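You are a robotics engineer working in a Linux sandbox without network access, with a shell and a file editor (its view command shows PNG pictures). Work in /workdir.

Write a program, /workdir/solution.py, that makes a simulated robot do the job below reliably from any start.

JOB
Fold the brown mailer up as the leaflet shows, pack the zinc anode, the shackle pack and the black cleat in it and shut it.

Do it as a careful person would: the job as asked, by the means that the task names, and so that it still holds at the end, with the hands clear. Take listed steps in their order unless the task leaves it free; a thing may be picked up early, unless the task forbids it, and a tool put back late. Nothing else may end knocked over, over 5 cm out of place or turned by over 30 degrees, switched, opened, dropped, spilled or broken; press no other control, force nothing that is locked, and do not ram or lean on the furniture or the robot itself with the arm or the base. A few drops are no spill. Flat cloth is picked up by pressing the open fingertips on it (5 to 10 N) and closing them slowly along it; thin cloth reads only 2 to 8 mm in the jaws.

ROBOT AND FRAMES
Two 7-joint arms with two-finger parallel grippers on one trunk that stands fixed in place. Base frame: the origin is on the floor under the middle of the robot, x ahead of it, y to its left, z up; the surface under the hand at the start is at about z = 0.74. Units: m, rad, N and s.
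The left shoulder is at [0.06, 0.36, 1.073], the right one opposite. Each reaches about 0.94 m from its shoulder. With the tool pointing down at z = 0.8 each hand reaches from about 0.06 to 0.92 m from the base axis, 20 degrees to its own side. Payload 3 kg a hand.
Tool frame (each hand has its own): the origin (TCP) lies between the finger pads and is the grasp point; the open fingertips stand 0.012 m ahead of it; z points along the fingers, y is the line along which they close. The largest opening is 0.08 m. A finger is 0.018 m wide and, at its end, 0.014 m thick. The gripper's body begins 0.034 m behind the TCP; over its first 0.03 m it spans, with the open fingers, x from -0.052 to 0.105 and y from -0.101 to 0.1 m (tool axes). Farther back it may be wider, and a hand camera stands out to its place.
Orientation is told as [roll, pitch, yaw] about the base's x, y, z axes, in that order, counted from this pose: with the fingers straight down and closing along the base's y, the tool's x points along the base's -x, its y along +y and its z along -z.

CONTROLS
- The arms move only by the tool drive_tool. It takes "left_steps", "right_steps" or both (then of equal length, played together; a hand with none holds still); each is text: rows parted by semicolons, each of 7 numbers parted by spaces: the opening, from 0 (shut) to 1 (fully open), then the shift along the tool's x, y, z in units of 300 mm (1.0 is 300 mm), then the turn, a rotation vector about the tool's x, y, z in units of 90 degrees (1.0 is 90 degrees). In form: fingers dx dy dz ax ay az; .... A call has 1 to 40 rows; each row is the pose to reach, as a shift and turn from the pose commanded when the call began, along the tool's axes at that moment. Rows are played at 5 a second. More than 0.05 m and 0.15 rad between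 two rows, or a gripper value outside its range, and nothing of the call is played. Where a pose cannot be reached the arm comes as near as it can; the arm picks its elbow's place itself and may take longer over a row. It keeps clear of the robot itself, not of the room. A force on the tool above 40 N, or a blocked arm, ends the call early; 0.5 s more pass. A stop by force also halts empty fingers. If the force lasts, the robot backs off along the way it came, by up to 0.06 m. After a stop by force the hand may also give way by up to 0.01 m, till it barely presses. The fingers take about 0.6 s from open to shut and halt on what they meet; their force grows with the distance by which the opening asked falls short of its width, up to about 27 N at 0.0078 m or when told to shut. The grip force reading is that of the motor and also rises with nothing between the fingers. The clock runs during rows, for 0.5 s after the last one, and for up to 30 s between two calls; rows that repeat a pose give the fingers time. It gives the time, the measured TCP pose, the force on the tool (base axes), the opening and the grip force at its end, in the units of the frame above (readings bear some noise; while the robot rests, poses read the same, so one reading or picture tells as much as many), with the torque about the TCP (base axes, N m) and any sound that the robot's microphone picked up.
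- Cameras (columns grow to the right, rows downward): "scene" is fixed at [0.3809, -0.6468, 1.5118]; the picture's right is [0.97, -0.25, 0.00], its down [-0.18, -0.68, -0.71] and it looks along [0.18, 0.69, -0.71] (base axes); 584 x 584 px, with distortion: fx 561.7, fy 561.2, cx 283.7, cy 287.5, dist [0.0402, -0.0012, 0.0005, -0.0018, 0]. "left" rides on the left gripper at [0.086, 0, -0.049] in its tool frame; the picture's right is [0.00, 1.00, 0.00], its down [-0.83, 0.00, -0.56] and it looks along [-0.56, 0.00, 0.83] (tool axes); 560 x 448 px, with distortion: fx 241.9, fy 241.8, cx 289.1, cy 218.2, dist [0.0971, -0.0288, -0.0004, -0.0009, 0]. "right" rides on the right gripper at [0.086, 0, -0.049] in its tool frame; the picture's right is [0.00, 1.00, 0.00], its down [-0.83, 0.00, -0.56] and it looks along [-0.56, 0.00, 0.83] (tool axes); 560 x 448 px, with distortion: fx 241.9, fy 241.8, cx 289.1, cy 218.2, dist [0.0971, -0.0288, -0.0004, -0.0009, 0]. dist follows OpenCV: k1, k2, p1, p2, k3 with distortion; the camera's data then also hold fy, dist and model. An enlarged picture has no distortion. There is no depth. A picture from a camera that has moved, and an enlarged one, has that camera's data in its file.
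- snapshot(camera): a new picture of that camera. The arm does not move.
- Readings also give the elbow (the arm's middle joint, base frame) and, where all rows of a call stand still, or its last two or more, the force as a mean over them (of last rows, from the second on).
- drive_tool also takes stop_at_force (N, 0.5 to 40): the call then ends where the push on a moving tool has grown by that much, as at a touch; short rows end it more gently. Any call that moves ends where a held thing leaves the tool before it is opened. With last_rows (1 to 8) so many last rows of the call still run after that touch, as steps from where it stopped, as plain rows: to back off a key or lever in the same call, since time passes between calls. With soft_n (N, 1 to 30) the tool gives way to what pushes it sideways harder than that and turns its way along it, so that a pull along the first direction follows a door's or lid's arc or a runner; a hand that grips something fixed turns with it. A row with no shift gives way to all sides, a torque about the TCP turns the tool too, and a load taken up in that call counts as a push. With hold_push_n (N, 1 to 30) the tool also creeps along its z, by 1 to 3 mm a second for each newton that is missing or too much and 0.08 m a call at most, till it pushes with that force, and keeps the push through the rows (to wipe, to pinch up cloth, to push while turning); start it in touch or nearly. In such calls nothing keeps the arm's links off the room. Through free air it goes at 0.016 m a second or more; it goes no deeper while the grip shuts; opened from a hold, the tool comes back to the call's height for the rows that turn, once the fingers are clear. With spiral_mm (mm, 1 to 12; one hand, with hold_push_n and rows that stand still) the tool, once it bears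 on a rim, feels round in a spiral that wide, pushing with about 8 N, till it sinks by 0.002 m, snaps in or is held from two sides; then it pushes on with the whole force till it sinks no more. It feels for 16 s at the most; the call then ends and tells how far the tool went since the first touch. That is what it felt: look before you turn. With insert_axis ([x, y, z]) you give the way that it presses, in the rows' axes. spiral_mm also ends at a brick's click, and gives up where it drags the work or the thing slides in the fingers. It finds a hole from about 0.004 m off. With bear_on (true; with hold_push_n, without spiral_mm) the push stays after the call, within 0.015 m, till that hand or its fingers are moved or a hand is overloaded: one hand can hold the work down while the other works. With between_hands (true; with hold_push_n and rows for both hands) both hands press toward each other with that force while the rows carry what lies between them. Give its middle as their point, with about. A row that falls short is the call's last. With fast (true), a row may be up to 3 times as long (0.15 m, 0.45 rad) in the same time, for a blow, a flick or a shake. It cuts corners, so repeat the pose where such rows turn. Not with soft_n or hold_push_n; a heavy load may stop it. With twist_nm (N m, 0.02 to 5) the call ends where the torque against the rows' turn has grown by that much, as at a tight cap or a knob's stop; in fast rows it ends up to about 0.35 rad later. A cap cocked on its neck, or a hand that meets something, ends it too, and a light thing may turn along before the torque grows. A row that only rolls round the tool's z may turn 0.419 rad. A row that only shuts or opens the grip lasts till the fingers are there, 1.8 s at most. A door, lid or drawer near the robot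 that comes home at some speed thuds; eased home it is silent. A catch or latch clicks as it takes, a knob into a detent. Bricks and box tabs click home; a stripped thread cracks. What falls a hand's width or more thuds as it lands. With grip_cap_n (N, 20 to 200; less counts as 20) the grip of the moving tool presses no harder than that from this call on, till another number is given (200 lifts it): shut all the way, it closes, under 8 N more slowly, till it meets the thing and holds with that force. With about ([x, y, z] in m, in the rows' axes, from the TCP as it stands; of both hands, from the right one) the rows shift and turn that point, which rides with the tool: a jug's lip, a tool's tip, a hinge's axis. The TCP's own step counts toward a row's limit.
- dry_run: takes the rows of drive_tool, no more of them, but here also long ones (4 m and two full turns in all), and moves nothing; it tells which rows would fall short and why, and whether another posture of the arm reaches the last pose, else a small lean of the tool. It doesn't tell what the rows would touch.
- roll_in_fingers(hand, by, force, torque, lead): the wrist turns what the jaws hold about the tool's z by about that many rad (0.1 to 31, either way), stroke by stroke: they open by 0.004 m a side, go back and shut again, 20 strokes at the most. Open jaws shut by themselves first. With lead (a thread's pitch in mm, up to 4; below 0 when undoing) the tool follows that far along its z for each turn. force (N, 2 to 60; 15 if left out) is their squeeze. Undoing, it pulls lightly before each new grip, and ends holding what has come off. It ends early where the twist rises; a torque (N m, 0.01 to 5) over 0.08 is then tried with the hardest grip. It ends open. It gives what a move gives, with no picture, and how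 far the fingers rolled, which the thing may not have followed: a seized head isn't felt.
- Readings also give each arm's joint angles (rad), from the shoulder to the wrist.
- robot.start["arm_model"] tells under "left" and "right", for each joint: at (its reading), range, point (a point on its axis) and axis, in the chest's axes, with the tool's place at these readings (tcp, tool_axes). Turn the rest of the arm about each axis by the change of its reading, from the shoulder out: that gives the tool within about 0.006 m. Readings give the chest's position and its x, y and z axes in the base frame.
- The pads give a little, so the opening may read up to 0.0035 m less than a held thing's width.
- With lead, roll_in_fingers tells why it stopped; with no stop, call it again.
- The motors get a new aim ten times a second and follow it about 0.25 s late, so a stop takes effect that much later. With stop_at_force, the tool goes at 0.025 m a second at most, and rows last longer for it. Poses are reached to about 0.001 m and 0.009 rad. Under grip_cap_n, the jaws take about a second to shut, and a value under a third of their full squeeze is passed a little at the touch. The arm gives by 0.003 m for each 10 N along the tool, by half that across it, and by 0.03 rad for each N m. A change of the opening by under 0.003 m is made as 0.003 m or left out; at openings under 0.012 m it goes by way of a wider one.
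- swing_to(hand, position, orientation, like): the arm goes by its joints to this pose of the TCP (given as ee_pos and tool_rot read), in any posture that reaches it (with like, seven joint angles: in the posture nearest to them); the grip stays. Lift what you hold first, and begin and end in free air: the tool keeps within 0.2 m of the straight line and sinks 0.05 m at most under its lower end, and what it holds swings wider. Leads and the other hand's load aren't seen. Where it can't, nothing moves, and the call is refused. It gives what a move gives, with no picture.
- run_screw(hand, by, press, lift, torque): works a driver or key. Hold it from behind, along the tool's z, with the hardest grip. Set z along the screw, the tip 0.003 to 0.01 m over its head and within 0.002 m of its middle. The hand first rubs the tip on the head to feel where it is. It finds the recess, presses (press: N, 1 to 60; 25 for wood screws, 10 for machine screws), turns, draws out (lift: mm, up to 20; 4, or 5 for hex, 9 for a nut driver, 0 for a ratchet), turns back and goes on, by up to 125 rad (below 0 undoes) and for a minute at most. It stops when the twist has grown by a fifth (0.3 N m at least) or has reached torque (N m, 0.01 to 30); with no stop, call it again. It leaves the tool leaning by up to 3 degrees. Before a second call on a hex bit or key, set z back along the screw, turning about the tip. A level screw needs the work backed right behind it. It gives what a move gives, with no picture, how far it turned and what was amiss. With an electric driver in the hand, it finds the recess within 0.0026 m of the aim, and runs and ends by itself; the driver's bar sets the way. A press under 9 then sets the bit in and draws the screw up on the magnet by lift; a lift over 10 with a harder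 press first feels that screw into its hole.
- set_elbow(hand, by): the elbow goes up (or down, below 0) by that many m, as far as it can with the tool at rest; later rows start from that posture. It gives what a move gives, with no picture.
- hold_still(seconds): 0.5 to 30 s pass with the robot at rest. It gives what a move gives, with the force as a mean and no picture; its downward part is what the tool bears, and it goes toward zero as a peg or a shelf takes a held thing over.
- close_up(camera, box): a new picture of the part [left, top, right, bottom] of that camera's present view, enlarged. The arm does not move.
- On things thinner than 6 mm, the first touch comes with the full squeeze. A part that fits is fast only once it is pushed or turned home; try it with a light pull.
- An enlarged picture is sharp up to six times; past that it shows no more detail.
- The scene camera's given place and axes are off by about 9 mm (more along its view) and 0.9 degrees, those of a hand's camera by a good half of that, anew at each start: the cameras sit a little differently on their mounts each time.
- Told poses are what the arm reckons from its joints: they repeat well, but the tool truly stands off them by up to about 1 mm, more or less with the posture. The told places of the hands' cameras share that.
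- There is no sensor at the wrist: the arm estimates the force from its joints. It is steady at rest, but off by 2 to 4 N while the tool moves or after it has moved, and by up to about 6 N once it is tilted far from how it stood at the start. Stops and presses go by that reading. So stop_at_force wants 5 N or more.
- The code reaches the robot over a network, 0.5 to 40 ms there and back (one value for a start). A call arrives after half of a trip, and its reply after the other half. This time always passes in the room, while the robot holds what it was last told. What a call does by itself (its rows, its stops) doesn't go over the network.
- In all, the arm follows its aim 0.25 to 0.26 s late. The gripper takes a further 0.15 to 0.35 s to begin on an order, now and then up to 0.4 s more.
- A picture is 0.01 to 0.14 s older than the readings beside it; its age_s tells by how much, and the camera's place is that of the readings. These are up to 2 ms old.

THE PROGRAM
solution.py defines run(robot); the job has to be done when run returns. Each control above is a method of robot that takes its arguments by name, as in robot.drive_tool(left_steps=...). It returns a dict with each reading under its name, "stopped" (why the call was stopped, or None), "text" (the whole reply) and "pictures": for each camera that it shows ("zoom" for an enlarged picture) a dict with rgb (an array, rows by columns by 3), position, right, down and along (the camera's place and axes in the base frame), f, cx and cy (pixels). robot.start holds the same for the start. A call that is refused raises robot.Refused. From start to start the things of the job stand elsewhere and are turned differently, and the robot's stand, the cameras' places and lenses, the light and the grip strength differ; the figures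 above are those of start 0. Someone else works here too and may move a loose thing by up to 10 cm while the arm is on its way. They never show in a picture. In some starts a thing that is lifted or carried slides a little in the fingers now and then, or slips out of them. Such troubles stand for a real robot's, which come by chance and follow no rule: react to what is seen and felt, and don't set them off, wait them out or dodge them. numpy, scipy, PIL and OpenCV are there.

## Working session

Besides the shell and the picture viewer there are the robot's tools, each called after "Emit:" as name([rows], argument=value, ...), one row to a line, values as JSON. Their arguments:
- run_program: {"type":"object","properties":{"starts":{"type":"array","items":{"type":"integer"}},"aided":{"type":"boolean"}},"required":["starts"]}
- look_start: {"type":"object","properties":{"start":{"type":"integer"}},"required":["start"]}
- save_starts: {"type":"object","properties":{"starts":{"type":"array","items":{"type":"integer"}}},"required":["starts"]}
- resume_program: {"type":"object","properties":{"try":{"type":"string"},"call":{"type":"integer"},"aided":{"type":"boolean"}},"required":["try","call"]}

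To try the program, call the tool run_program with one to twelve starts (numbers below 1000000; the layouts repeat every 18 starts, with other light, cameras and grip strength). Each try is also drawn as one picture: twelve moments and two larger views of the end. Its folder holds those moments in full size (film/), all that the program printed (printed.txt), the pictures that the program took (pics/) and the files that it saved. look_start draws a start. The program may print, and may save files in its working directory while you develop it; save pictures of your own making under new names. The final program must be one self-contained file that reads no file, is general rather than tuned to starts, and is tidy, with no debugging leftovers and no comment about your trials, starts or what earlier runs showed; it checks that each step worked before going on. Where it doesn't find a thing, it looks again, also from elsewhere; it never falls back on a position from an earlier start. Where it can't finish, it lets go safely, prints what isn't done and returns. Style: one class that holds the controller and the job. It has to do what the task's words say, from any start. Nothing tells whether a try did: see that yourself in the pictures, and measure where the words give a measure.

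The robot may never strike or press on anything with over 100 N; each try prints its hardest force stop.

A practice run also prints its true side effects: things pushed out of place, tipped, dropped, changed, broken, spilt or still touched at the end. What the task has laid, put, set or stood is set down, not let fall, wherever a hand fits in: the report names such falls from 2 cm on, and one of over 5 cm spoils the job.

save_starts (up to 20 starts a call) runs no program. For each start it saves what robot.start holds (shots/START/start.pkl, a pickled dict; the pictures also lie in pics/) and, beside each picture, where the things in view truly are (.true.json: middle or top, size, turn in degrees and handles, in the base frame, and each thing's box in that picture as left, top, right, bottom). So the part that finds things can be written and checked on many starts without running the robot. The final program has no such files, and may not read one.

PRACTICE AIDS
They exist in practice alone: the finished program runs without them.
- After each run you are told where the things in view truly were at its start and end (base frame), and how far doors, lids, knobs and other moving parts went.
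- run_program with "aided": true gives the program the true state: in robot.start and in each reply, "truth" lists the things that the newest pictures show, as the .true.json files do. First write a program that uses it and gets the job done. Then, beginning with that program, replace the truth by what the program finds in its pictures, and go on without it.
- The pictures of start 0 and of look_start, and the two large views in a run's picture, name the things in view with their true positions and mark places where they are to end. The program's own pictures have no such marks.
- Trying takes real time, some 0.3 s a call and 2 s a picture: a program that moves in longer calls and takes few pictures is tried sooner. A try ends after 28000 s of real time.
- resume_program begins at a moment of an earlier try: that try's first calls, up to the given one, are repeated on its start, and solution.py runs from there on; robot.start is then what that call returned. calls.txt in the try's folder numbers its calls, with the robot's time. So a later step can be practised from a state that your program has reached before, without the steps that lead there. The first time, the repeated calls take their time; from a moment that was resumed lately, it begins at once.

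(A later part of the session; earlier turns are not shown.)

```bash
cd /workdir; ls; wc -l fin/*.py; cat fin/a.py
```

```text
fin
old
pics
runs
shots
solution.py
src
start0
tools
view
  355 fin/a.py
  172 fin/b.py
  286 fin/c.py
  264 fin/d.py
   60 fin/dev.py
  148 fin/e.py
 1285 total
"""Folds the brown mailer as its leaflet shows, packs the three items in it and shuts it.

A pose is [x, y, z, yaw, pitch, roll, opening], in m and degrees, with the opening from 0 to 1; a place on the bench is
[x, y, yaw]. The mailer's frame has its origin under the middle of its base: u runs to its right, v from its front wall
to its lid, w upward. Folded card springs back, so creases are bent past their right angle and held there a while.
"""
import itertools
import re
from collections import namedtuple
from contextlib import suppress

import cv2
import numpy as np
from scipy.optimize import least_squares
from scipy.spatial.transform import Rotation

LEFT, RIGHT = -1, 1
NAME = {LEFT: "left", RIGHT: "right"}
BENCH = 0.74  # height of the bench
WORK = 0.54  # how far ahead of the robot the standing mailer is worked on
STAND = 0.21  # how far ahead the blank has to stay to clear the robot's stand
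CARD = 0.0028  # thickness of the card
BROWN = (1, 0, -1)  # weights of log red, green and blue that tell the card from the mat

# The hand, in the tool's frame: its axes when it points down, its tip, a finger's corners and the body's outermost points.
DOWN = np.diag([-1.0, 1.0, -1.0])
TIP = 0.012
FINGER = np.array([(x * (0.0075 if z == TIP else 0.009), y, z) for z in np.r_[TIP, np.arange(0.010, -0.034, -0.002)]
                   for x in (-1, 1) for y in (0, np.interp(z, [-0.021, -0.005, 0.010, TIP], [0.025, 0.0135, 0.0135, 0.012]))])
HAND = np.array([(0, -0.103), (0, 0.103), (0.112, 0), (-0.052, 0)])

# The outermost corners (u, v) of the flat blank.
CORNERS = np.array([(side * u, v) for side in NAME for u, v in (
    (0.09, -0.1165), (0.14, -0.1), (0.2255, -0.049), (0.2255, 0.049), (0.135, 0.197), (0.07, 0.275))])

# Each item's length and width, its width in the jaws, and its place (u) in the mailer.
Item = namedtuple("Item", "length width held u")
ITEMS = {"zinc anode": Item(0.072, 0.034, 0.033, -0.009),
         "shackle pack": Item(0.075, 0.04, 0.039, 0.034),
         "black cleat": Item(0.08, 0.022, 0.013, -0.043)}


def border(*lines, sides=(LEFT, RIGHT), spacing=0.008):
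    """Points and outward normals [u, v, nu, nv] along anticlockwise lines, and along their mirror images."""
    rows = []
    for line in map(np.array, lines):
        for start, leg in zip(line, np.diff(line, axis=0)):
            length = np.hypot(*leg)
            count = max(1, round(length / spacing))
            rows += [(*(start + leg * (i + 0.5) / count), leg[1] / length, -leg[0] / length) for i in range(count)]
    return np.concatenate([np.array(rows) * [side, 1, side, 1] for side in sides])


# What a thing looks like from above: its outline, the outline's height, the weights of log red, green and blue that make
# it stand out by about 1, the range of its log blue less log red, how far inside and outside to sample, and its holes.
Shape = namedtuple("Shape", "edges height tint blueness inside outside holes", defaults=[()])
FLAP = [[(0.165, -0.0517), (0.22, -0.0492)], [(0.2235, -0.012), (0.2235, 0.012)], [(0.226, -0.036), (0.226, -0.021)],
        [(0.226, 0.021), (0.226, 0.036)], [(0.22, 0.0492), (0.165, 0.0517)]]
WALLS_AND_LID = [[(0.016, -0.1169), (0.088, -0.1169)], [(0.115, -0.1127), (0.1398, -0.0985), (0.1398, -0.065)],
                 [(0.1398, 0.065), (0.1398, 0.097)], [(0.116, 0.135), (0.1356, 0.162), (0.1356, 0.1955), (0.09, 0.2115)],
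                 [(0.078, 0.23), (0.078, 0.254)], [(0.056, 0.277), (0, 0.277)]]
WALL_TOPS = [[(0.016, -0.0535), (0.085, -0.0535)], [(0.095, -0.048), (0.095, 0.035)]]
OVAL = [(0.034 * np.sin(turn), -0.0155 * np.cos(turn)) for turn in np.linspace(0, np.pi, 11)]
PACK = [(0, -0.02), (0.037, -0.02), (0.037, 0.02), (0, 0.02)]
BAR = [[(0.004, -0.0065), (0.039, -0.0065)], [(0.039, -0.005), (0.039, 0.005)], [(0.039, 0.0065), (0.004, 0.0065)]]

BLANK = Shape(border(*FLAP, *WALLS_AND_LID), 0.002, (2.5, 0, -2.5), (-9, 9), 0.009, 0.009)
FLAPS = BLANK._replace(edges=border(*FLAP, spacing=0.004))
RIGHT_FLAP = BLANK._replace(edges=border(*FLAP, sides=[RIGHT], spacing=0.003))
RIM = BLANK._replace(edges=border(*WALL_TOPS, spacing=0.004), height=0.065)
LEFT_RIM = RIM._replace(edges=RIM.edges[RIM.edges[:, 2] < 0.5])
LEAFLET = Shape(border([(0, 0.205), (0, -0.205)], sides=[RIGHT]), 0, (2, 0, 0), (-0.3, 0.3), 0.005, 0.012)
SHAPES = {"zinc anode": Shape(border(OVAL), 0.015, (0.5, 0, 3), (-0.25, 0.3), 0.0055, 0.009, [(-0.014, 0), (0.014, 0)]),
          "shackle pack": Shape(border(PACK), 0.016, (-1.7, 2.2, 2.2), (-0.2, 9), 0.0045, 0.011),
          "black cleat": Shape(border(*BAR, spacing=0.004), 0.017, (1.5, -1, -4), (-0.25, 0.25), 0.0045, 0.012)}


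class Failure(Exception):
    """A step did not work."""


class Bump(Failure):
    """A move was stopped or fell short."""


def wrap(degrees):
    return (degrees + 180.0) % 360.0 - 180.0


def spin(degrees):
    """The matrix of a turn about the vertical."""
    return Rotation.from_euler("z", degrees, degrees=True).as_matrix()


def attitude(pose):
    """The tool's axes at a pose."""
    return Rotation.from_euler("ZYX", pose[3:6], degrees=True).as_matrix() @ DOWN


def aim(point, yaw, pitch=0.0, roll=0.0, opening=0.0, tool=(0, 0, TIP)):
    """The pose that puts the tool's point `tool` on `point`."""
    pose = np.r_[point, yaw, pitch, roll, opening]
    pose[:3] -= attitude(pose) @ tool
    return pose


def shifted(pose, shift):
    return np.r_[pose[:3] + shift, pose[3:]]


def raised(pose, height):
    return shifted(pose, (0, 0, height))


def backed(pose, distance):
    """The pose drawn back along the fingers."""
    return shifted(pose, -distance * attitude(pose)[:, 2])


def swung(pose, point, axis, degrees):
    """The pose after a turn about an axis through a point."""
    turn = Rotation.from_rotvec(np.multiply(axis, degrees), degrees=True).as_matrix()
    angles = Rotation.from_matrix(turn @ attitude(pose) @ DOWN).as_euler("ZYX", degrees=True)
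    return np.r_[point + turn @ (pose[:3] - point), pose[3] + wrap(angles[0] - pose[3]), angles[1:], pose[6]]


def against(pose, point, normal, upward, gap=0.0, fingers=(-1, 1)):
    """The pose shifted along a panel's normal till the fingers touch the panel, whose free edge runs through `point`."""
    corners = np.concatenate([(FINGER + [0, pose[6] * 0.04, 0]) * [1, sign, 1] for sign in fingers])
    corners = corners @ attitude(pose).T + pose[:3] - point
    height = corners @ upward
    depth = (corners @ normal)[height <= max(0.0, height.min())].min()
    return shifted(pose, normal * (CARD / 2 + gap - depth))


def from_shoulder(side, pose):
    """The way from the arm's shoulder to the hand's root."""
    return backed(pose, 0.21)[:3] - (0.06, -side * 0.36, 1.073)


def stretch(side, pose):
    """How far the wrist is from the shoulder; the straight arm spans 0.72 m."""
    x, y, z = from_shoulder(side, pose) @ attitude(pose)
    return np.hypot(np.hypot(x, y) - 0.088, z)


def footprint(pose):
    """The outermost points of an upright hand, seen from above."""
    return HAND @ attitude(pose)[:2, :2].T + pose[:2]


def grid(xs, ys, height):
    """A level grid of points at this height over the bench."""
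    return np.stack(np.broadcast_arrays(xs[:, None], ys[None, :], BENCH + height), -1)


def outline(shape, place):
    """The points and normals of a shape that lies at a place."""
    turn = spin(place[2])[:, :2].T
    return shape.edges[:, :2] @ turn + [*place[:2], BENCH + shape.height], shape.edges[:, 2:] @ turn


class MailerJob:
    """The controller of both arms and their cameras, and the job."""

    def __init__(self, robot):
        self.robot = robot
        self.reading = robot.start
        self.pose = {side: np.r_[np.zeros(6), min(1.0, self.gap(side) / 0.08)] for side in NAME}
        for side in NAME:
            self.sync(side)
        self.clicks = 0  # how many were heard in the present step
        self.held = None  # the hand and the item in it

        self.mount = {side: np.zeros(6) for side in NAME}  # how each hand's camera is turned and shifted on its mount
        self.detours = itertools.cycle((0, 0.05, 0.1))  # each search of the bench looks from other places
        self.edge = None  # x of the bench's near edge
        self.mat = None  # y of the mat's right and left edges
        self.lane = None  # y at which the mailer is worked on
        self.leaflet = None  # the place of the leaflet's foot
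        self.places = {}  # the items' places
        self.cleared = set()  # the items that are out of the way

        self.centre, self.yaw = None, None  # the mailer's place
        self.shape = BLANK  # what of the mailer can be relied on to find it by
        self.standing, self.tuck_bent = False, False
        self.seen = None, None  # the time and the picture of the last look at it
        self.contents = None  # how its floor looked last

    # Motion

    def call(self, control, **arguments):
        try:
            reply = getattr(self.robot, control)(**arguments)
        except self.robot.Refused as refusal:
            raise Bump(str(refusal)) from refusal
        self.reading = {**self.reading, **reply}
        self.clicks += sum(line.count("click") for line in reply["text"].splitlines() if line.startswith("heard"))
        return reply

    def wait(self, seconds):
        self.call("hold_still", seconds=seconds)

    def read(self, side, key):
        return np.array(self.reading[f"{NAME[side]}_{key}"], float)

    def gap(self, side):
        return float(self.read(side, "finger_gap"))

    def sync(self, side):
        """Take the measured pose as the commanded one."""
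        pose = self.pose[side]
        roll, pitch, yaw = np.degrees(self.read(side, "tool_rot"))
        self.pose[side] = np.r_[self.read(side, "ee_pos"), pose[3] + wrap(yaw - pose[3]), pitch, roll, pose[6]]

    def rows(self, side, poses):
        """These poses as drive_tool takes them."""
        start, axes = self.pose[side], attitude(self.pose[side])
        rows = [(np.clip(pose[6], 0, 1), *(axes.T @ (pose[:3] - start[:3]) / 0.3),
                 *(Rotation.from_matrix(axes.T @ attitude(pose)).as_rotvec() / (np.pi / 2))) for pose in poses]
        return ";".join(" ".join(f"{value:.6f}" for value in row) for row in rows)

    def subdivide(self, paths, step):
        """The hands' paths with equally many poses, which lie at most `step` and 8 degrees apart."""
        poses = {side: [self.pose[side]] for side in paths}
        for ends in zip(*paths.values()):
            legs = [(side, poses[side][-1], end - poses[side][-1]) for side, end in zip(paths, ends)]
            length = max(max(np.linalg.norm(leg[:3]) / step, np.abs(leg[3:6]).sum() / 8) for _, _, leg in legs)
            count = int(length + 0.999) or 1
            for side, start, leg in legs:
                poses[side] += [start + leg * (i + 1) / count for i in range(count)]
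        return {side: np.array(path[1:]) for side, path in poses.items()}

    def move(self, paths, step=0.045, **options):
        """Take each hand in `paths` through its poses. Tells whether a touch ended the move, where one was asked for."""
        paths = self.subdivide(paths, step)
        total = max(map(len, paths.values()))
        most = 20 if any(np.ptp(path[:, 3:6], axis=0).sum() > 150 for path in paths.values()) else 40
        for part in np.array_split(range(total), np.ceil(total / most)):
            self.call("drive_tool", **{f"{NAME[side]}_steps": self.rows(side, paths[side][part]) for side in paths}, **options)
            reason = self.reading["stopped"] or ""
            last = part[int(re.search(r"row (\d+)", reason)[1]) - 1 if "left the tool" in reason else -1]
            self.pose.update({side: paths[side][last] for side in paths})
            if not reason and "out of reach" not in self.reading["text"]:
                continue
            for side in NAME:
                self.sync(side)
            if "as much as was asked" in reason:
                return True
            if "left the tool" not in reason:
                raise Bump(reason or "a pose is out of reach")
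            self.check_jaws(LEFT if "left hand" in reason else RIGHT)
            return self.move({side: paths[side][last:] for side in paths}, step, **options)
        return False

    def check_jaws(self, side):
        """Make sure that jaws which were shut on something still have it."""
        if self.pose[side][6] == 0:
            self.wait(0.8)
            if self.gap(side) < 0.0008:
                raise Failure("something slipped out of the jaws")

    def go(self, side, *poses, step=0.045, **options):
        return self.move({side: poses}, step, **options)

    def rise(self, side, height, step=0.045):
        self.go(side, raised(self.pose[side], height), step=step)

    def grip(self, side, opening):
        self.go(side, np.r_[self.pose[side][:6], opening])

    def loosen(self, side, room):
        self.grip(side, min(1.0, (self.gap(side) + room) / 0.08))

    def pinch(self, side, panel):
        self.grip(side, 0)
        if not 0.0008 < self.gap(side) < 0.006:
            raise Failure(f"the {panel} was missed")

    def press(self, side, pose, force):
        """Bear down on the card with this force; `pose` puts the fingertips about on it."""
        for _ in range(3):
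            with suppress(Bump):
                self.go(side, raised(pose, 0.004), step=0.015)
                unloaded = self.read(side, "force")[2]
                for depth in np.arange(0.002, 0.013, 0.0015):
                    self.go(side, raised(pose, -depth), step=0.002)
                    if self.read(side, "force")[2] - unloaded > force:
                        self.note("press %.4f" % depth)
                        return
            self.rise(side, 0.01)
            self.sync(side)
        raise Failure("the card could not be held down")

    @staticmethod
    def rest(side):
        return np.array([0.44, -side * 0.33, BENCH + 0.3, side * 60, 0, 0, 0])

    @staticmethod
    def halfway(side, pose):
        """A pose on the way between `pose` and the hand's resting place."""
        way = shifted(pose, (0, -side * 0.1, 0.07))
        way[0] = max(way[0], 0.42)
        way[4:6] *= 0.3
        return way

    def retire(self, *sides, lift=0.08):
        """Rise by `lift` and go to the resting places."""
        paths = {}
        for side in sides:
            above, home = raised(self.pose[side], lift), self.rest(side)
            home[3] = side * np.clip(side * above[3], 0, 180)
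            paths[side] = [above, self.halfway(side, above), home]
        self.move(paths)

    def reset(self, side, yaw):
        """At the resting place, turn the hand toward this yaw and bring the elbow back up."""
        pose = self.rest(side)
        pose[3], pose[6] = side * np.clip(side * yaw, -100, 195), self.pose[side][6]
        self.call("swing_to", hand=NAME[side], position=pose[:3].tolist(), orientation=[0, 0, np.radians(wrap(pose[3]))],
                  like=[0.08, -0.48, 0, 2.64, 0, 0.98, 0.08 - np.radians(side * pose[3])])
        self.pose[side] = pose

    def approach(self, poses, lift=0.0):
        """Come from the resting places to `lift` above these poses."""
        for side, pose in poses.items():
            self.reset(side, pose[3])
        self.move({side: [self.halfway(side, raised(pose, lift)), raised(pose, lift)] for side, pose in poses.items()})

    def overreach(self, pose):
        """How far an upright hand sticks out over the leaflet's foot."""
        x, y = (footprint(pose) - self.leaflet[:2]).T
        return np.max(x + np.tan(np.radians(self.leaflet[2])) * y, where=np.abs(y) < 0.27, initial=-1)

    def reaches(self, side, pose):
        """Whether an upright hand gets to this pose and keeps off the leaflet."""
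        x, y, _ = from_shoulder(side, pose)
        twist = side * (pose[3] - np.degrees(np.arctan2(y, x)))
        return 0.24 < stretch(side, pose) < 0.705 and -105 < twist < 190 and self.overreach(pose) < 0

    # The mailer's frame

    def direction(self, u, v, w):
        return spin(self.yaw) @ [u, v, w]

    def point(self, u, v, w):
        return np.r_[self.centre, BENCH] + self.direction(u, v, w)

    def patch(self, us, vs, w):
        return np.array([[self.point(u, v, w) for u in us] for v in vs])

    def at(self, side, u, v, w, yaw, pitch=0.0, roll=0.0, opening=0.0, tool=(0, 0, TIP)):
        """A pose at the mailer, whose front faces the robot; given for the right hand, mirrored for the left."""
        return aim(self.point(side * u, v, w), side * yaw + wrap(self.yaw + 90), pitch, side * roll, opening,
                   np.multiply(tool, [1, side, 1]))
```

```bash
cd /workdir; cat fin/b.py
```

```text
    # Seeing

    def eye(self, side, place, height, yaw):
        """The pose that puts the hand's camera this high above a place, or as near to that as the arm gets with ease."""
        pose = aim(np.r_[place, BENCH + height], yaw, 20, 0, self.pose[side][6], (0.086, 0, -0.049))
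        while stretch(side, pose) > 0.695:
            pose = shifted(pose, from_shoulder(side, pose) * (-0.01, -0.01, 0))
        return pose

    def look(self, side, pose):
        """A picture from this pose, taken once the hand is at rest."""
        self.go(side, pose, pose, pose)
        picture = self.call("snapshot", camera=NAME[side])["pictures"][NAME[side]]
        return dict(picture, side=side, log=np.log(cv2.GaussianBlur(picture["rgb"].astype(np.float32), (0, 0), 0.7) + 10))

    def project(self, view, points, mount=None):
        """The pixels of these points, and which of them are in the picture and clear of the fingers."""
        mount = (mount or self.mount)[view["side"]]
        local = (points - np.array(view["position"])) @ np.array([view["right"], view["down"], view["along"]]).T
        local += np.cross(mount[:3], local) + mount[3:]
        x, y = np.moveaxis(local[..., :2] / np.maximum(local[..., 2:], 0.01), -1, 0)
        k1, k2, p1, p2, k3 = view["dist"]
        r = np.minimum(x * x + y * y, 2.5)
        scale = 1 + r * (k1 + r * (k2 + r * k3))
        column = view["cx"] + view["f"] * (x * scale + 2 * p1 * x * y + p2 * (r + 2 * x * x))
        row = view["cy"] + view["fy"] * (y * scale + 2 * p2 * x * y + p1 * (r + 2 * y * y))
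        return np.stack([column, row], -1), (column > 1) & (column < view["rgb"].shape[1] - 2) & (row > 1) & (y < 0.24)

    def sample(self, view, tint, points):
        """A weighted sum of the log colours at a grid of points; NaN where they are not seen."""
        pixels, seen = self.project(view, points)
        values = cv2.remap(view["log"] @ np.float32(tint), pixels.astype(np.float32), None, cv2.INTER_LINEAR)
        return np.where(seen, values, np.float32(np.nan))

    def card_share(self, view, us, vs, w):
        """The share of a grid of points in the mailer's frame at which the view shows brown card."""
        self.note("card %s" % self.sample(view, BROWN, self.patch(us, vs, w)).ravel().round(2))
        return np.mean(self.sample(view, BROWN, self.patch(us, vs, w)) > 0.27)

    def search(self, views, shape, middle, reach, yaws):
        """The best score (1 at most) and place of a shape within reach [dx, dy] of `middle`."""
        cell = shape.inside * 0.65
        edges = shape.edges[::1 + len(shape.edges) // 64]
        pairs = [(edge[:2] - shape.inside * edge[2:], edge[:2] + shape.outside * edge[2:]) for edge in edges]
        pairs += [(np.add(hole, (0, aside)), hole) for hole in shape.holes for aside in (-0.008, 0.008)] * 4
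        pad, (nx, ny) = int(np.linalg.norm(pairs, axis=2).max() / cell) + 2, (np.array(reach) / cell).astype(int)
        xs, ys = (centre + cell * np.arange(-n - pad, n + pad + 1) for centre, n in zip(middle, (nx, ny)))
        found = []
        for view in views:
            top, blueness = (self.sample(view, tint, grid(xs, ys, shape.height)) for tint in (shape.tint, np.negative(BROWN)))
            own = np.where(np.clip(blueness, *shape.blueness) == blueness, top, np.float32(np.nan))
            for yaw in yaws:
                score = 0
                for pair in pad + np.rint(np.array(pairs) @ spin(yaw)[:2, :2].T / cell).astype(int):
                    inner, outer = (values[i:i + 2 * nx + 1, j:j + 2 * ny + 1] for values, (i, j) in zip((own, top), pair))
                    score += cv2.patchNaNs(np.tanh(inner - outer), 0)
                i, j = np.unravel_index(score.argmax(), score.shape)
                found.append((score[i, j] / len(pairs), np.array([xs[pad + i], ys[pad + j], yaw])))
        return max(found, key=lambda option: option[0])

    def offsets(self, view, shape, place, reach):
        """How far outward each point of the outline really is; NaN where no edge shows."""
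        points, normals = outline(shape, place)
        steps = np.arange(-reach - 0.002, reach + 0.00201, 0.00025)
        profiles = self.sample(view, shape.tint, points[:, None] + steps[:, None] * normals[:, None])
        drops = cv2.blur(np.nan_to_num(profiles[:, :-16] - profiles[:, 16:]), (5, 1))
        clear = (drops.max(axis=1) > 0.35) & ~np.isnan(profiles).any(axis=1)
        return np.where(clear, steps[8:-8][drops.argmax(axis=1)], np.nan)

    def edge_marks(self, view, shape, place, reach):
        """Which points of the outline have an edge within reach, and that edge's pixels and normals in the picture."""
        points, normals = outline(shape, place)
        offsets = self.offsets(view, shape, place, reach)
        clear = ~np.isnan(offsets)
        edge = (points + offsets[:, None] * normals)[clear]
        pixels = self.project(view, edge)[0]
        along = self.project(view, edge + np.cross([0, 0, 0.001], normals[clear]))[0] - pixels
        return clear, pixels, along[:, ::-1] * [1, -1] / np.linalg.norm(along, axis=1, keepdims=True)

    def fit(self, views, shape, place, reaches, calibrate=False):
        """Draw the outline onto the edges in the views; with `calibrate`, also correct the cameras' mounts.
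        Gives the share of the outline that lies on an edge in the best view, and the place."""
        def unpack(values):
            return values[:3] * [1, 1, 200], dict(zip(NAME, values[3:].reshape(2, 6))) if calibrate else self.mount

        def misfit(values, marks):
            place, mount = unpack(values)
            points = outline(shape, place)[0]
            return np.concatenate([((self.project(view, points[clear], mount)[0] - pixels) * across).sum(axis=1)
                                   for view, (clear, pixels, across) in zip(views, marks)] + [values[3:] * 100])

        values = np.r_[np.divide(place, [1, 1, 200]), np.ravel(list(self.mount.values())) if calibrate else []]
        for reach in reaches:
            marks = [self.edge_marks(view, shape, place, reach) for view in views]
            if sum(mark[0].sum() for mark in marks) < 8:
                return 0.0, place
            values = least_squares(misfit, values, loss="soft_l1", f_scale=0.4, x_scale=0.001, args=(marks,)).x
            place, self.mount = unpack(values)
        return max(np.mean(np.abs(self.offsets(view, shape, place, 0.004)) < 0.002) for view in views), place

    def tour(self):
        """Pictures of the whole work place, from three sides with each hand."""
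        views, detour = [], next(self.detours)
        for side in (RIGHT, LEFT):
            self.reset(side, 0)
            for x, y, yaw in ((0.47, 0.14, 0), (0.58, -0.02, 90), (0.71, 0.14, 180)):
                views.append(self.look(side, self.eye(side, (x, 0.04 - side * (y + detour)), 0.41, side * yaw)))
            self.retire(side, lift=0)
        return views

    def boundary(self, views, xs, ys, axis):
        """Where the blue mat begins, going along xs (axis 0) or ys (axis 1); the blank is left out."""
        points = grid(xs, ys, 0)
        points[(np.abs((points - self.point(0, 0.08, 0)) @ spin(self.yaw)) < [0.235, 0.205, 1]).all(axis=-1)] = np.nan
        brown = np.moveaxis([self.sample(view, BROWN, points) for view in views], axis + 1, 0)
        fall = np.nan_to_num(np.tanh((brown[:-6] - brown[6:]) / 0.3)).sum(axis=(1, 2))
        return (xs, ys)[axis][3 + np.convolve(fall, np.ones(5), "same").argmax()]

    def spot(self, name, views):
        """Search the bench for an item."""
        middle, reach = (self.edge + 0.26, np.mean(self.mat)), (0.25, np.ptp(self.mat) / 2 + 0.1)
        score, place = self.search(views, SHAPES[name], middle, reach, range(0, 180, 10))
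        self.note("spot %s %.2f %s" % (name, score, place))
        if score < 0.65:
            raise Failure(f"the {name} was not found")
        self.places[name] = place

    def survey(self):
        """Find the blank, correct the cameras' mounts on it, and find the bench's edge, the mat, the leaflet and the items."""
        self.move({side: [self.rest(side)] for side in NAME})
        views = self.tour()
        self.mount = {side: np.zeros(6) for side in NAME}
        place = self.search(views, BLANK, (0.58, 0.04), (0.26, 0.3), range(-180, 180, 5))[1]
        share, place = self.fit(views, BLANK, place, (0.018, 0.008, 0.004, 0.003), calibrate=True)
        if share < 0.5:
            raise Failure("the blank was not found")
        self.centre, self.yaw = place[:2], wrap(place[2])
        self.edge = self.boundary(views, np.arange(0.24, 0.55, 0.001), np.arange(-0.35, 0.45, 0.004), 0)
        xs = self.edge + np.arange(0.02, 0.38, 0.004)
        self.mat = [self.boundary(views, xs, -side * np.arange(0.62, 0.15, -0.002), 1) for side in (RIGHT, LEFT)]
        self.lane = np.clip(np.mean(self.mat), -0.02, 0.05)
        score, self.leaflet = self.search(views, LEAFLET, (self.edge + 0.48, np.mean(self.mat)), (0.09, 0.2), range(-20, 21, 2))
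        if score < 0.5:
            raise Failure("the leaflet was not found")
        self.note("survey %.2f edge %.4f mat %s leaflet %.2f" % (share, self.edge, np.round(self.mat, 3), score))
        for name in ITEMS:
            self.spot(name, views)

    def locate(self):
        """Find the mailer again, with both hands out of the way before and after. Gives the picture."""
        if self.seen[0] == self.reading["time_s"]:
            return self.seen[1]
        side = LEFT if self.shape is BLANK and self.point(0, 0.07, 0)[1] > 0.03 else RIGHT
        for aside, height, scope in ((0, 0.38, 1), (0, 0.39, 1), (0.08, 0.43, 1.7), (-0.08, 0.43, 1.7), (0, 0.38, 1)):
            over = self.point(aside, 0.07 if self.shape is BLANK else -0.03, 0)[:2]
            over[1] = side * min(side * over[1], 0.1)
            view = self.look(side, self.eye(side, over, height, side * ((side * self.yaw + 135) % 180 - 45)))
            yaws = self.yaw + np.arange(-48 * scope, 49 * scope, 4)
            place = self.search([view], self.shape, self.centre, [0.13 * scope] * 2, yaws)[1]
            share, place = self.fit([view], self.shape, place, (0.008, 0.004, 0.003))
            if share < 0.55:
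                self.note("not located %.2f" % share)
                continue
            moved = np.linalg.norm(place[:2] - self.centre)
            self.centre, self.yaw = place[:2], wrap(place[2])
            self.note("located %.2f" % share)
            if moved < 0.04:
                self.go(side, self.rest(side))
                self.seen = self.reading["time_s"], view
                return view
        raise Failure("the mailer was not found")
```

```bash
cd /workdir; cat fin/d.py; cat fin/e.py; cat tools/state.py
```

```text
    # The items

    def cramped(self, pose):
        """How far an upright hand reaches in over the standing mailer."""
        x, y = np.abs(footprint(pose) - self.centre).T
        return np.minimum(0.15 - y, 0.09 - x).max() if self.standing else -1

    def grasp(self, name, place):
        """The hand and its pose for an item; the hand turns askew or leans where that keeps it in reach and over free bench."""
        side = LEFT if place[1] > (self.centre[1] if self.standing else self.lane) else RIGHT
        opening, options = (ITEMS[name].width + 0.036) / 0.08, []
        for askew, flip, lean in itertools.product((0, -15, 15, -28, 28), range(-3, 4), (0, -14, 14)):
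            pose = aim([*place[:2], BENCH + 0.007], place[2] + askew + 180 * flip, lean, 0, opening, (-0.008, 0, TIP))
            if -75 <= side * pose[3] <= 185:
                y, span = footprint(pose)[:, 1], stretch(side, pose)
                beyond_mat = max(y.max() - self.mat[1], self.mat[0] - y.min())
                strain = 3 * max(self.overreach(pose) + 0.005, span - 0.705, 0.235 - span)
                trouble = max(0, strain, beyond_mat - 0.1, self.cramped(pose))
                options.append((trouble + abs(askew) * 0.0003 + abs(lean) * 0.001 + abs(pose[3] - side * 40) * 0.00001, pose))
        return side, min(options, key=lambda option: option[0])[1]

    def find(self, name):
        """Look at an item from right above, and search the bench if it is gone. Gives the grasp; the hand stays over it."""
        shape, busy = SHAPES[name], None
        for attempt in range(5):
            expected = self.places[name]
            side, pose = self.grasp(name, expected)
            if busy != side:
                if busy:
                    self.retire(busy, lift=0)
                self.reset(side, pose[3])
            busy = side
            height = 0.34 if self.standing and abs(expected[1] - self.centre[1]) < 0.25 else 0.29
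            view = self.look(side, self.eye(side, expected[:2], height, pose[3] if expected[0] < 0.66 else side * 90))
            score, place = self.search([view], shape, expected[:2], (0.13, 0.13), range(0, 180, 6))
            if score < (0.68 if attempt else 0.8):
                self.note("not found %s %.2f %s" % (name, score, place))
                self.retire(side, lift=0)
                self.spot(name, self.tour())
                busy = None
                continue
            self.places[name] = place = self.fit([view], shape, place, (0.005, 0.003))[1]
            self.note("found %s %.2f %s" % (name, score, place))
            if np.linalg.norm(place[:2] - expected[:2]) < 0.035 and self.grasp(name, place)[0] == side:
                return self.grasp(name, place)
        raise Failure(f"the {name} was not found")

    def check_held(self):
        side, name = self.held
        if self.gap(side) < 0.006:
            raise Failure(f"the {name} is not in the jaws")

    def pick(self, name):
        """Take an item and raise it a little; where it lies too near the standing mailer, slide the mailer away first.
        Gives the hand, or None if the item is in the mailer."""
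        side, pose = self.find(name)
        if self.cramped(pose) > 0:
            self.retire(side, lift=0)
            if (np.abs((self.places[name][:2] - self.centre) @ spin(self.yaw)[:2, :2]) < (0.085, 0.05)).all():
                return None
            aside = np.clip(self.places[name][1] + side * 0.27 - self.lane, -0.14, 0.14)
            self.carry(side, wrap(-90 - self.yaw), np.array([WORK, self.lane + aside]))
            self.locate()
            side, pose = self.find(name)
        self.go(side, raised(pose, 0.12))
        view, place = self.look(side, raised(pose, 0.06)), self.places[name]
        self.note("again %s %s" % (name, (lambda r: (round(float(r[0]), 2), (r[1] - place)[:2] @ spin(pose[3])[:2, :2]))(self.search([view], SHAPES[name], place[:2], (0.06, 0.06), place[2:]))))
        if np.linalg.norm(self.search([view], SHAPES[name], place[:2], (0.06, 0.06), place[2:])[1] - place) > 0.016:
            raise Failure(f"the {name} has been moved")
        self.go(side, raised(pose, 0.018))
        if self.go(side, pose, step=0.005, stop_at_force=12):
            self.rise(side, 0.003)
        self.grip(side, 0)
        self.note("gripped %.4f" % self.gap(side))
        if not -0.004 < self.gap(side) - ITEMS[name].held < 0.005:
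            raise Failure(f"the {name} was missed")
        self.held = side, name
        self.rise(side, 0.028, step=0.012)
        self.check_held()
        return side

    def let_go(self, room):
        """Open the jaws by `room`, and remember where the item is."""
        side, name = self.held
        self.held, self.places[name] = None, np.r_[self.pose[side][:2], self.pose[side][3] % 180]
        self.loosen(side, room)

    def set_down(self):
        """Lower the held item till it touches, and let go."""
        side = self.held[0]
        if self.gap(side) > 0.006:
            self.go(side, raised(self.pose[side], BENCH + 0.008 + TIP - self.pose[side][2]), step=0.006, stop_at_force=8)
        self.let_go(0.025)

    def spacing(self, name, place):
        """How far a place is from the nearest other item."""
        return min(np.linalg.norm(place[:2] - other[:2]) for key, other in self.places.items() if key != name)

    def clearance(self, name, place):
        """How far an item at this place keeps from the hands' work, from the blank's way and from the other items."""
        corners = np.multiply([(-1, -1), (1, -1), (1, 1), (-1, 1)], ITEMS[name][:2]) / 2 @ spin(place[2])[:2, :2].T + place[:2]
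        aside, ahead = np.abs(corners[:, 1] - self.lane).min(), corners[:, 0] - WORK
        from_hands = min(aside - 0.26, max(aside - 0.355, -0.062 - ahead.max(), ahead.min() + 0.004))
        blank = CORNERS @ spin(self.yaw)[:2, :2].T
        turning_place = self.route(self.edge_place(), wrap(-90 - self.yaw))[0][0]
        way = cv2.convexHull(np.float32([*(blank + self.centre), *(blank + turning_place)]))
        from_way = min(-cv2.pointPolygonTest(way, tuple(corner), True) for corner in corners) - 0.012
        return min(from_hands, from_way, self.spacing(name, place) - 0.06)

    def park(self, name):
        """Set an item aside, at the nearest free spot."""
        def merit(spot):
            room = min(self.clearance(name, spot), self.spacing(name, spot) - 0.085, 0.015)
            return room - 0.01 * np.linalg.norm(spot[:2] - self.places[name][:2])

        side = self.pick(name)
        if not side:
            return
        nearest, *farther = self.lane - side * np.arange(0.29, 0.4, 0.01)
        ys = [nearest] + [y for y in farther if self.mat[0] + 0.05 < y < self.mat[1] - 0.05]
        xs = np.arange(max(0.41, self.edge + 0.06), self.edge + 0.37, 0.01)
        spot = max((np.array([x, y, 0]) for x in xs for y in ys), key=merit)
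        self.go(side, aim([*spot[:2], BENCH + 0.036], 0, tool=(-0.008, 0, TIP)), step=0.025)
        self.check_held()
        self.set_down()
        self.note("parked %s %s" % (name, spot))
        self.retire(side)

    def clear_way(self):
        """Set aside the items that lie in the way of the folding, also those that have been moved there since."""
        view = self.locate()
        for name in ITEMS:
            score, place = self.search([view], SHAPES[name], self.places[name][:2], (0.12, 0.12), range(0, 180, 10))
            if score > 0.85 and np.linalg.norm(place[:2] - self.places[name][:2]) > 0.025:
                self.note("MOVED %s %.2f %s" % (name, score, place))
                self.places[name] = place
                self.cleared.discard(name)
        for name in ITEMS:
            if name not in self.cleared and self.clearance(name, self.places[name]) < 0:
                self.park(name)
            self.cleared.add(name)

    def gained(self):
        """Whether something has come into the mailer since the last look into it."""
        view = self.locate()
        floor = self.patch(np.arange(-0.08, 0.081, 0.002), np.arange(-0.05, 0.051, 0.002), 0.015)
        before, self.contents = self.contents, np.array([self.sample(view, tint, floor) for tint in ((4, 0, -4), (0, 2, 0))])
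        if before is None:
            return False
        changed = cv2.erode(np.uint8(np.abs(self.contents - before).max(axis=0) > 1), np.ones((3, 3), np.uint8))
        self.note("gained %d" % changed.sum())
        return changed.sum() > 40

    def put_in(self, side, name):
        """Bring the held item over the side wall, lower it as far as the hand goes in, and let go."""
        u, out = side * ITEMS[name].u, self.pose[side].copy()
        out[1] = self.centre[1] - side * max(0.26, abs(out[1] - self.centre[1]))
        way = [self.pose[side], out, self.at(side, 0.26, -0.03, 0.034, 0), self.at(side, 0.22, -0.02, 0.09, 0),
               self.at(side, u, -0.012, 0.09, 0), self.at(side, u, -0.003, 0.08, 0)]
        self.go(side, *way[1:], step=0.025)
        self.go(side, self.at(side, u, -0.003, 0.021, 0), step=0.005, stop_at_force=10)
        self.note("lowered %.4f %.4f" % (self.gap(side), self.pose[side][2] - BENCH - TIP))
        self.check_held()
        if self.pose[side][2] - TIP > BENCH + 0.05:
            self.go(side, *way[::-1], step=0.025)
            raise Failure(f"the {name} met the mailer's rim")
        self.let_go(0.008)
        opening = self.pose[side][6]
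        self.go(side, *[self.at(side, u, v, w, 0, opening=opening) for v, w in ((-0.003, 0.06), (-0.023, 0.095))], step=0.02)
        self.retire(side, lift=0)

    # The lid

    def tuck_hold(self, side, opening):
        """The jaws on the tuck from above, across the middle, so that they are near the other hand's wing."""
        return self.at(side, -0.03, 0.054, 0.191, 90, -8, 0, opening)

    def hold_tuck(self, side):
        self.approach({side: backed(self.tuck_hold(side, 0.6), 0.05)})
        self.go(side, self.tuck_hold(side, 0.6), step=0.025)
        self.pinch(side, "tuck")
        self.note("tuck held")

    def wing_push(self, side, angle, gap=0.0):
        """The front finger against the wing, folded by this angle; the rear finger stays behind the lid."""
        cos, sin, edge = np.cos(np.radians(angle)), np.sin(np.radians(angle)), 0.012 * (angle < 90)
        hinge, along = self.point(side * 0.082, 0.054, 0.128), self.direction(side * cos, -sin, 0)
        pose = aim(hinge + (0.034 + edge) * along, side * 90 + wrap(self.yaw + 90), -65, 0, 0.65,
                   (-0.0075, side * (0.026 + edge), TIP))
        return against(pose, hinge + 0.053 * along, self.direction(side * sin, cos, 0), along, gap, [side])

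    def fold_wing(self, side):
        """Swing the wing round and squeeze it nearly flat on the lid, so that it springs back to a right angle."""
        start = self.wing_push(side, 0, 0.012)
        self.approach({side: backed(start, 0.04)})
        self.go(side, start, step=0.025)
        self.go(side, *[self.wing_push(side, angle) for angle in np.linspace(0, 135, 19)], step=0.008)
        self.go(side, self.at(side, 0.059, 0.0499, 0.128, 90, -65, 0, 0.011 / 0.08, (-0.0075, 0, TIP)))
        self.wait(4)
        self.note("flat %.4f" % self.gap(side))
        self.go(side, self.wing_push(side, 135))
        way = [self.wing_push(side, angle) for angle in (120, 105, 90)]
        self.go(side, *way, backed(way[-1], 0.04), step=0.012)
        self.note("wing done")

    def hold_box(self, side):
        pose = self.at(side, 0.089, 0, 0.0692, 90, -40, 0, 0.65, (-0.0075, 0, TIP))
        self.approach({side: backed(pose, 0.04)})
        self.press(side, pose, 13)

    def fold_tuck(self, side):
        """Move the grip on the tuck to the hand's own side, and bend the tuck forward with it."""
        def bent(angle, opening=0.0):
            pose = self.at(side, 0.02, 0.054, 0.192, 90, 8, 0, opening)
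            return swung(pose, self.point(0, 0.054, 0.1694), self.direction(1, 0, 0), angle)

        self.grip(side, 0.5)
        self.go(side, backed(self.tuck_hold(side, 0.5), 0.015), backed(bent(0, 0.5), 0.01), bent(0, 0.5), step=0.02)
        self.pinch(side, "tuck")
        self.go(side, *map(bent, range(5, 86, 5)), step=0.01)
        self.wait(2)
        self.tuck_bent = True
        self.note("tuck bent")
        self.go(side, *map(bent, (75, 65, 55, 48)), step=0.01)
        self.grip(side, 0.35)
        self.go(side, backed(bent(48, 0.35), 0.05), step=0.025)
        self.note("tuck done")

    def straddle(self, side, lid, gap=0.0):
        """The open jaws across the corner between lid and tuck. As the lid comes down to this angle, they bend the
        tuck in so far that it passes behind the front wall."""
        first, second = np.radians([lid, np.interp(lid, [0, 18, 28, 42, 48], [45, 63, 75, 108, 121])])
        crease = np.array([0, 0.054 - 0.1055 * np.sin(first), 0.0639 + 0.1055 * np.cos(first)])
        cos, sin = np.cos(first + second), np.sin(first + second)
        along = np.array([0, -sin, cos])
        lean = max(lid + np.degrees(np.arcsin(0.73 * np.sin(second))) - 90, -25)
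        pose = self.at(side, *crease + 0.035 * along, 90, 0, -lean, 0.05 / 0.08, (0, 0.025, TIP))
        return against(pose, self.point(*crease + 0.055 * along), self.direction(0, cos, sin), self.direction(*along), gap, [side])

    def lid_push(self, side, lid):
        """The rear finger on the lid, the front one clear of its edge."""
        cos, sin = np.cos(np.radians(lid)), np.sin(np.radians(lid))
        return self.at(side, 0, 0.054 - 0.049 * sin, 0.0639 + CARD / 2 + 0.049 * cos, 90, 0, 0, 0.95, (0, -0.038, TIP))

    def lower_lid(self, side):
        """Bring the lid down with its tuck going in, and press its front edge home."""
        start = self.straddle(side, 0, 0.008)
        self.go(side, shifted(backed(start, 0.04), (-0.03, 0, 0.03)), backed(start, 0.03))
        self.go(side, start, step=0.015)
        self.note("over tuck")
        self.go(side, *[self.straddle(side, lid) for lid in np.linspace(2, 65, 40)], step=0.007)
        self.note("lid 65")
        self.go(side, self.lid_push(side, 70), step=0.001)
        self.note("shut 70")
        self.go(side, self.lid_push(side, 80), self.lid_push(side, 90), step=0.003)
        self.note("shut 90")
        self.wait(3)
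        edge = self.at(side, 0.035, -0.046, 0.0653, 90)
        self.go(side, raised(self.pose[side], 0.02), raised(edge, 0.02), step=0.02)
        self.press(side, edge, 5)
        self.wait(6)
        self.rise(side, 0.02, step=0.01)
        self.note("shut")

    # The steps: each one finds the mailer first and ends with a check

    def front_wall(self):
        self.shape = BLANK
        self.square_up()
        self.raise_front_wall()
        self.shape = FLAPS
        if self.card_share(self.locate(), np.linspace(-0.07, 0.07, 7), [-0.088], 0) > 0.6:
            raise Failure("the front wall did not stay up")

    def back_wall(self):
        self.settle(LEFT, 70, np.clip(WORK, self.edge + 0.135, self.edge + 0.246))
        self.raise_back_wall()
        if self.card_share(self.locate(), [-0.125, -0.118, 0.118, 0.125], [0.075, 0.085], 0.115) < 0.3:
            raise Failure("the back wall did not stay up")
        self.standing = True

    def ears(self, side):
        self.settle()
        self.hold_wall(-side)
        self.fold_ears(side)
        view = self.look(side, self.at(side, 0.2, 0, 0.16, 90))
        self.retire(side, lift=0)
        self.let_go_wall(-side)
        if self.card_share(view, side * np.array([0.082, 0.087, 0.092]), [-0.072, -0.068, 0.072, 0.076], 0) > 0.3:
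            raise Failure("an ear did not stay turned in")

    def left_side(self):
        """The flap is creased first, so that it stays up while the other hand changes over to the lid."""
        self.settle()
        self.hold_wall(RIGHT)
        self.shape = RIGHT_FLAP
        self.lift_flap(LEFT)
        self.swing_flap(LEFT, 40, 90)
        self.wait(2)
        self.swing_flap(LEFT, 85, 38)
        self.hold_lid(RIGHT)
        self.roll_side(LEFT)
        self.let_go_lid(RIGHT)

    def right_side(self):
        self.settle()
        self.hold_wall(LEFT)
        self.shape = LEFT_RIM
        self.lift_flap(RIGHT)
        self.roll_side(RIGHT)
        self.let_go_wall(LEFT)
        self.shape = RIM

    def pack(self, name):
        """An item that has slipped from the jaws into the mailer is left there."""
        if self.gained() and np.linalg.norm(self.places[name][:2] - self.centre) < 0.14:
            return
        side = self.pick(name)
        if side:
            self.put_in(side, name)
            if not self.gained():
                raise Failure(f"the {name} is not in the mailer")

    def wing(self, side):
        self.settle()
        self.hold_tuck(-side)
        self.fold_wing(side)
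        self.grip(-side, 0.6)
        self.go(-side, backed(self.tuck_hold(-side, 0.6), 0.05), step=0.025)
        self.retire(LEFT, RIGHT, lift=0)
        if self.card_share(self.locate(), side * np.array([0.11, 0.116, 0.122]), [0.052, 0.056], 0.125) > 0.4:
            raise Failure("a wing of the lid did not stay folded")

    def lid(self):
        """A lid that is partly down hides the rim, so a further try goes by the place where the mailer was last held."""
        if self.tuck_bent:
            self.hold_box(LEFT)
        else:
            self.locate()
            self.hold_tuck(RIGHT)
            self.hold_box(LEFT)
            self.fold_tuck(RIGHT)
        self.lower_lid(RIGHT)
        self.rise(LEFT, 0.02, step=0.005)
        self.retire(LEFT, RIGHT)
        aslant = self.look(RIGHT, self.at(RIGHT, 0.14, 0, 0.27, 90, -10))
        self.retire(RIGHT, lift=0)
        vs = np.linspace(-0.04, 0.04, 9)
        if self.card_share(aslant, [-0.08], vs, 0.087) > 0.2 or self.card_share(self.locate(), [-0.107, 0.107], vs, 0.066) > 0.2:
            raise Failure("the lid did not stay shut")

    # The job

    def release(self):
        """Set down and let go of everything, and bring both hands to their resting places."""
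        for side in NAME:
            self.sync(side)
        with suppress(Failure):
            if self.held:
                self.set_down()
        self.held = None
        busy = [side for side in NAME if np.linalg.norm(self.pose[side][:3] - self.rest(side)[:3]) > 0.01]
        for side in busy:
            with suppress(Failure):
                self.loosen(side, 0.025)
                self.sync(side)
                self.go(side, backed(self.pose[side], 0.06), step=0.015)
        for side in busy:
            try:
                self.retire(side, lift=0.03)
            except Failure:
                with suppress(Failure):
                    self.go(side, self.halfway(side, self.pose[side]))
                self.reset(side, side * 60)

    def persist(self, step, *arguments):
        """Do a step, and begin it anew with free hands if it fails."""
        for tries_left in range(4, -1, -1):
            try:
                return step(*arguments)
            except Failure as failure:
                self.note("RETRY %s" % failure)
                self.release()
                if not tries_left:
                    raise

    def work(self):
        steps = [("find the mailer and the items", self.survey),
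                 ("raise the front wall", self.front_wall),
                 ("raise the back wall", self.back_wall),
                 ("turn in the right ears", self.ears, RIGHT),
                 ("turn in the left ears", self.ears, LEFT),
                 ("lock the left side", self.left_side),
                 ("lock the right side", self.right_side),
                 *[(f"pack the {name}", self.pack, name) for name in ITEMS],
                 ("fold the lid's right wing", self.wing, RIGHT),
                 ("fold the lid's left wing", self.wing, LEFT),
                 ("shut the lid", self.lid)]
        for index, (_, step, *arguments) in enumerate(steps):
            if not self.first <= index <= self.last: continue  # dev
            self.note("STEP %d %s" % (index, _))
            self.clicks = 0
            try:
                if self.places and self.shape is not RIM:
                    self.persist(self.clear_way)
                self.persist(step, *arguments)
            except Failure as failure:
                print(f"Stopped, because {failure}. Not done: {'; '.join(title for title, *_ in steps[index:])}.")
                self.note("FAILED %s" % failure)
                return
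        print("The mailer is folded, packed and shut.")
"""state.py RUN : the survey's state from a run's pictures, and the mailer's place in given pictures."""
import sys, json, glob, os
from PIL import Image
exec(open('/tmp/final.py').read())
def view(path):
    p = json.load(open(path[:-3] + 'json')); rgb = np.array(Image.open(path).convert('RGB'))
    return dict(p, rgb=rgb, side=LEFT if 'left' in os.path.basename(path) else RIGHT, log=np.log(cv2.GaussianBlur(rgb.astype(np.float32), (0, 0), 0.7) + 10))
class R:
    start = {f'{n}_{k}': v for n in ('left', 'right') for k, v in dict(finger_gap=.08, tool_rot=[0, 0, 0], ee_pos=[.5, 0, 1]).items()}
def surveyed(run):
    pics = [p for p in sorted(glob.glob(f'/workdir/runs/{run}/pics/*.png')) if not os.path.basename(p).startswith('000')]
    j = MailerJob(R()); j.move = lambda *a, **k: None; j.tour = lambda: [view(p) for p in pics[:6]]; j.survey(); return j, pics
if __name__ == '__main__':
    j, pics = surveyed(sys.argv[1]); L = lambda a: np.round(np.array(a, float), 5).tolist()
    if len(sys.argv) > 2:
        v = view([p for p in pics if os.path.basename(p).startswith(sys.argv[2])][0]); j.shape = globals()[sys.argv[3]]
        place = j.search([v], j.shape, (0.54, j.lane), (0.13, 0.13), -90 + np.arange(-48, 49, 4))[1]
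        share, place = j.fit([v], j.shape, place, (0.008, 0.004, 0.003)); j.centre, j.yaw = place[:2], place[2]
    print(dict(t=0, edge=L(j.edge), lane=L(j.lane), mat=L(j.mat), leaflet=L(j.leaflet), centre=L(j.centre), yaw=L(j.yaw), standing=True, cleared=list(ITEMS), shape=(sys.argv + ['BLANK'] * 3)[3], mount={k: L(v) for k, v in j.mount.items()}, places={k: L(v) for k, v in j.places.items()}))
```

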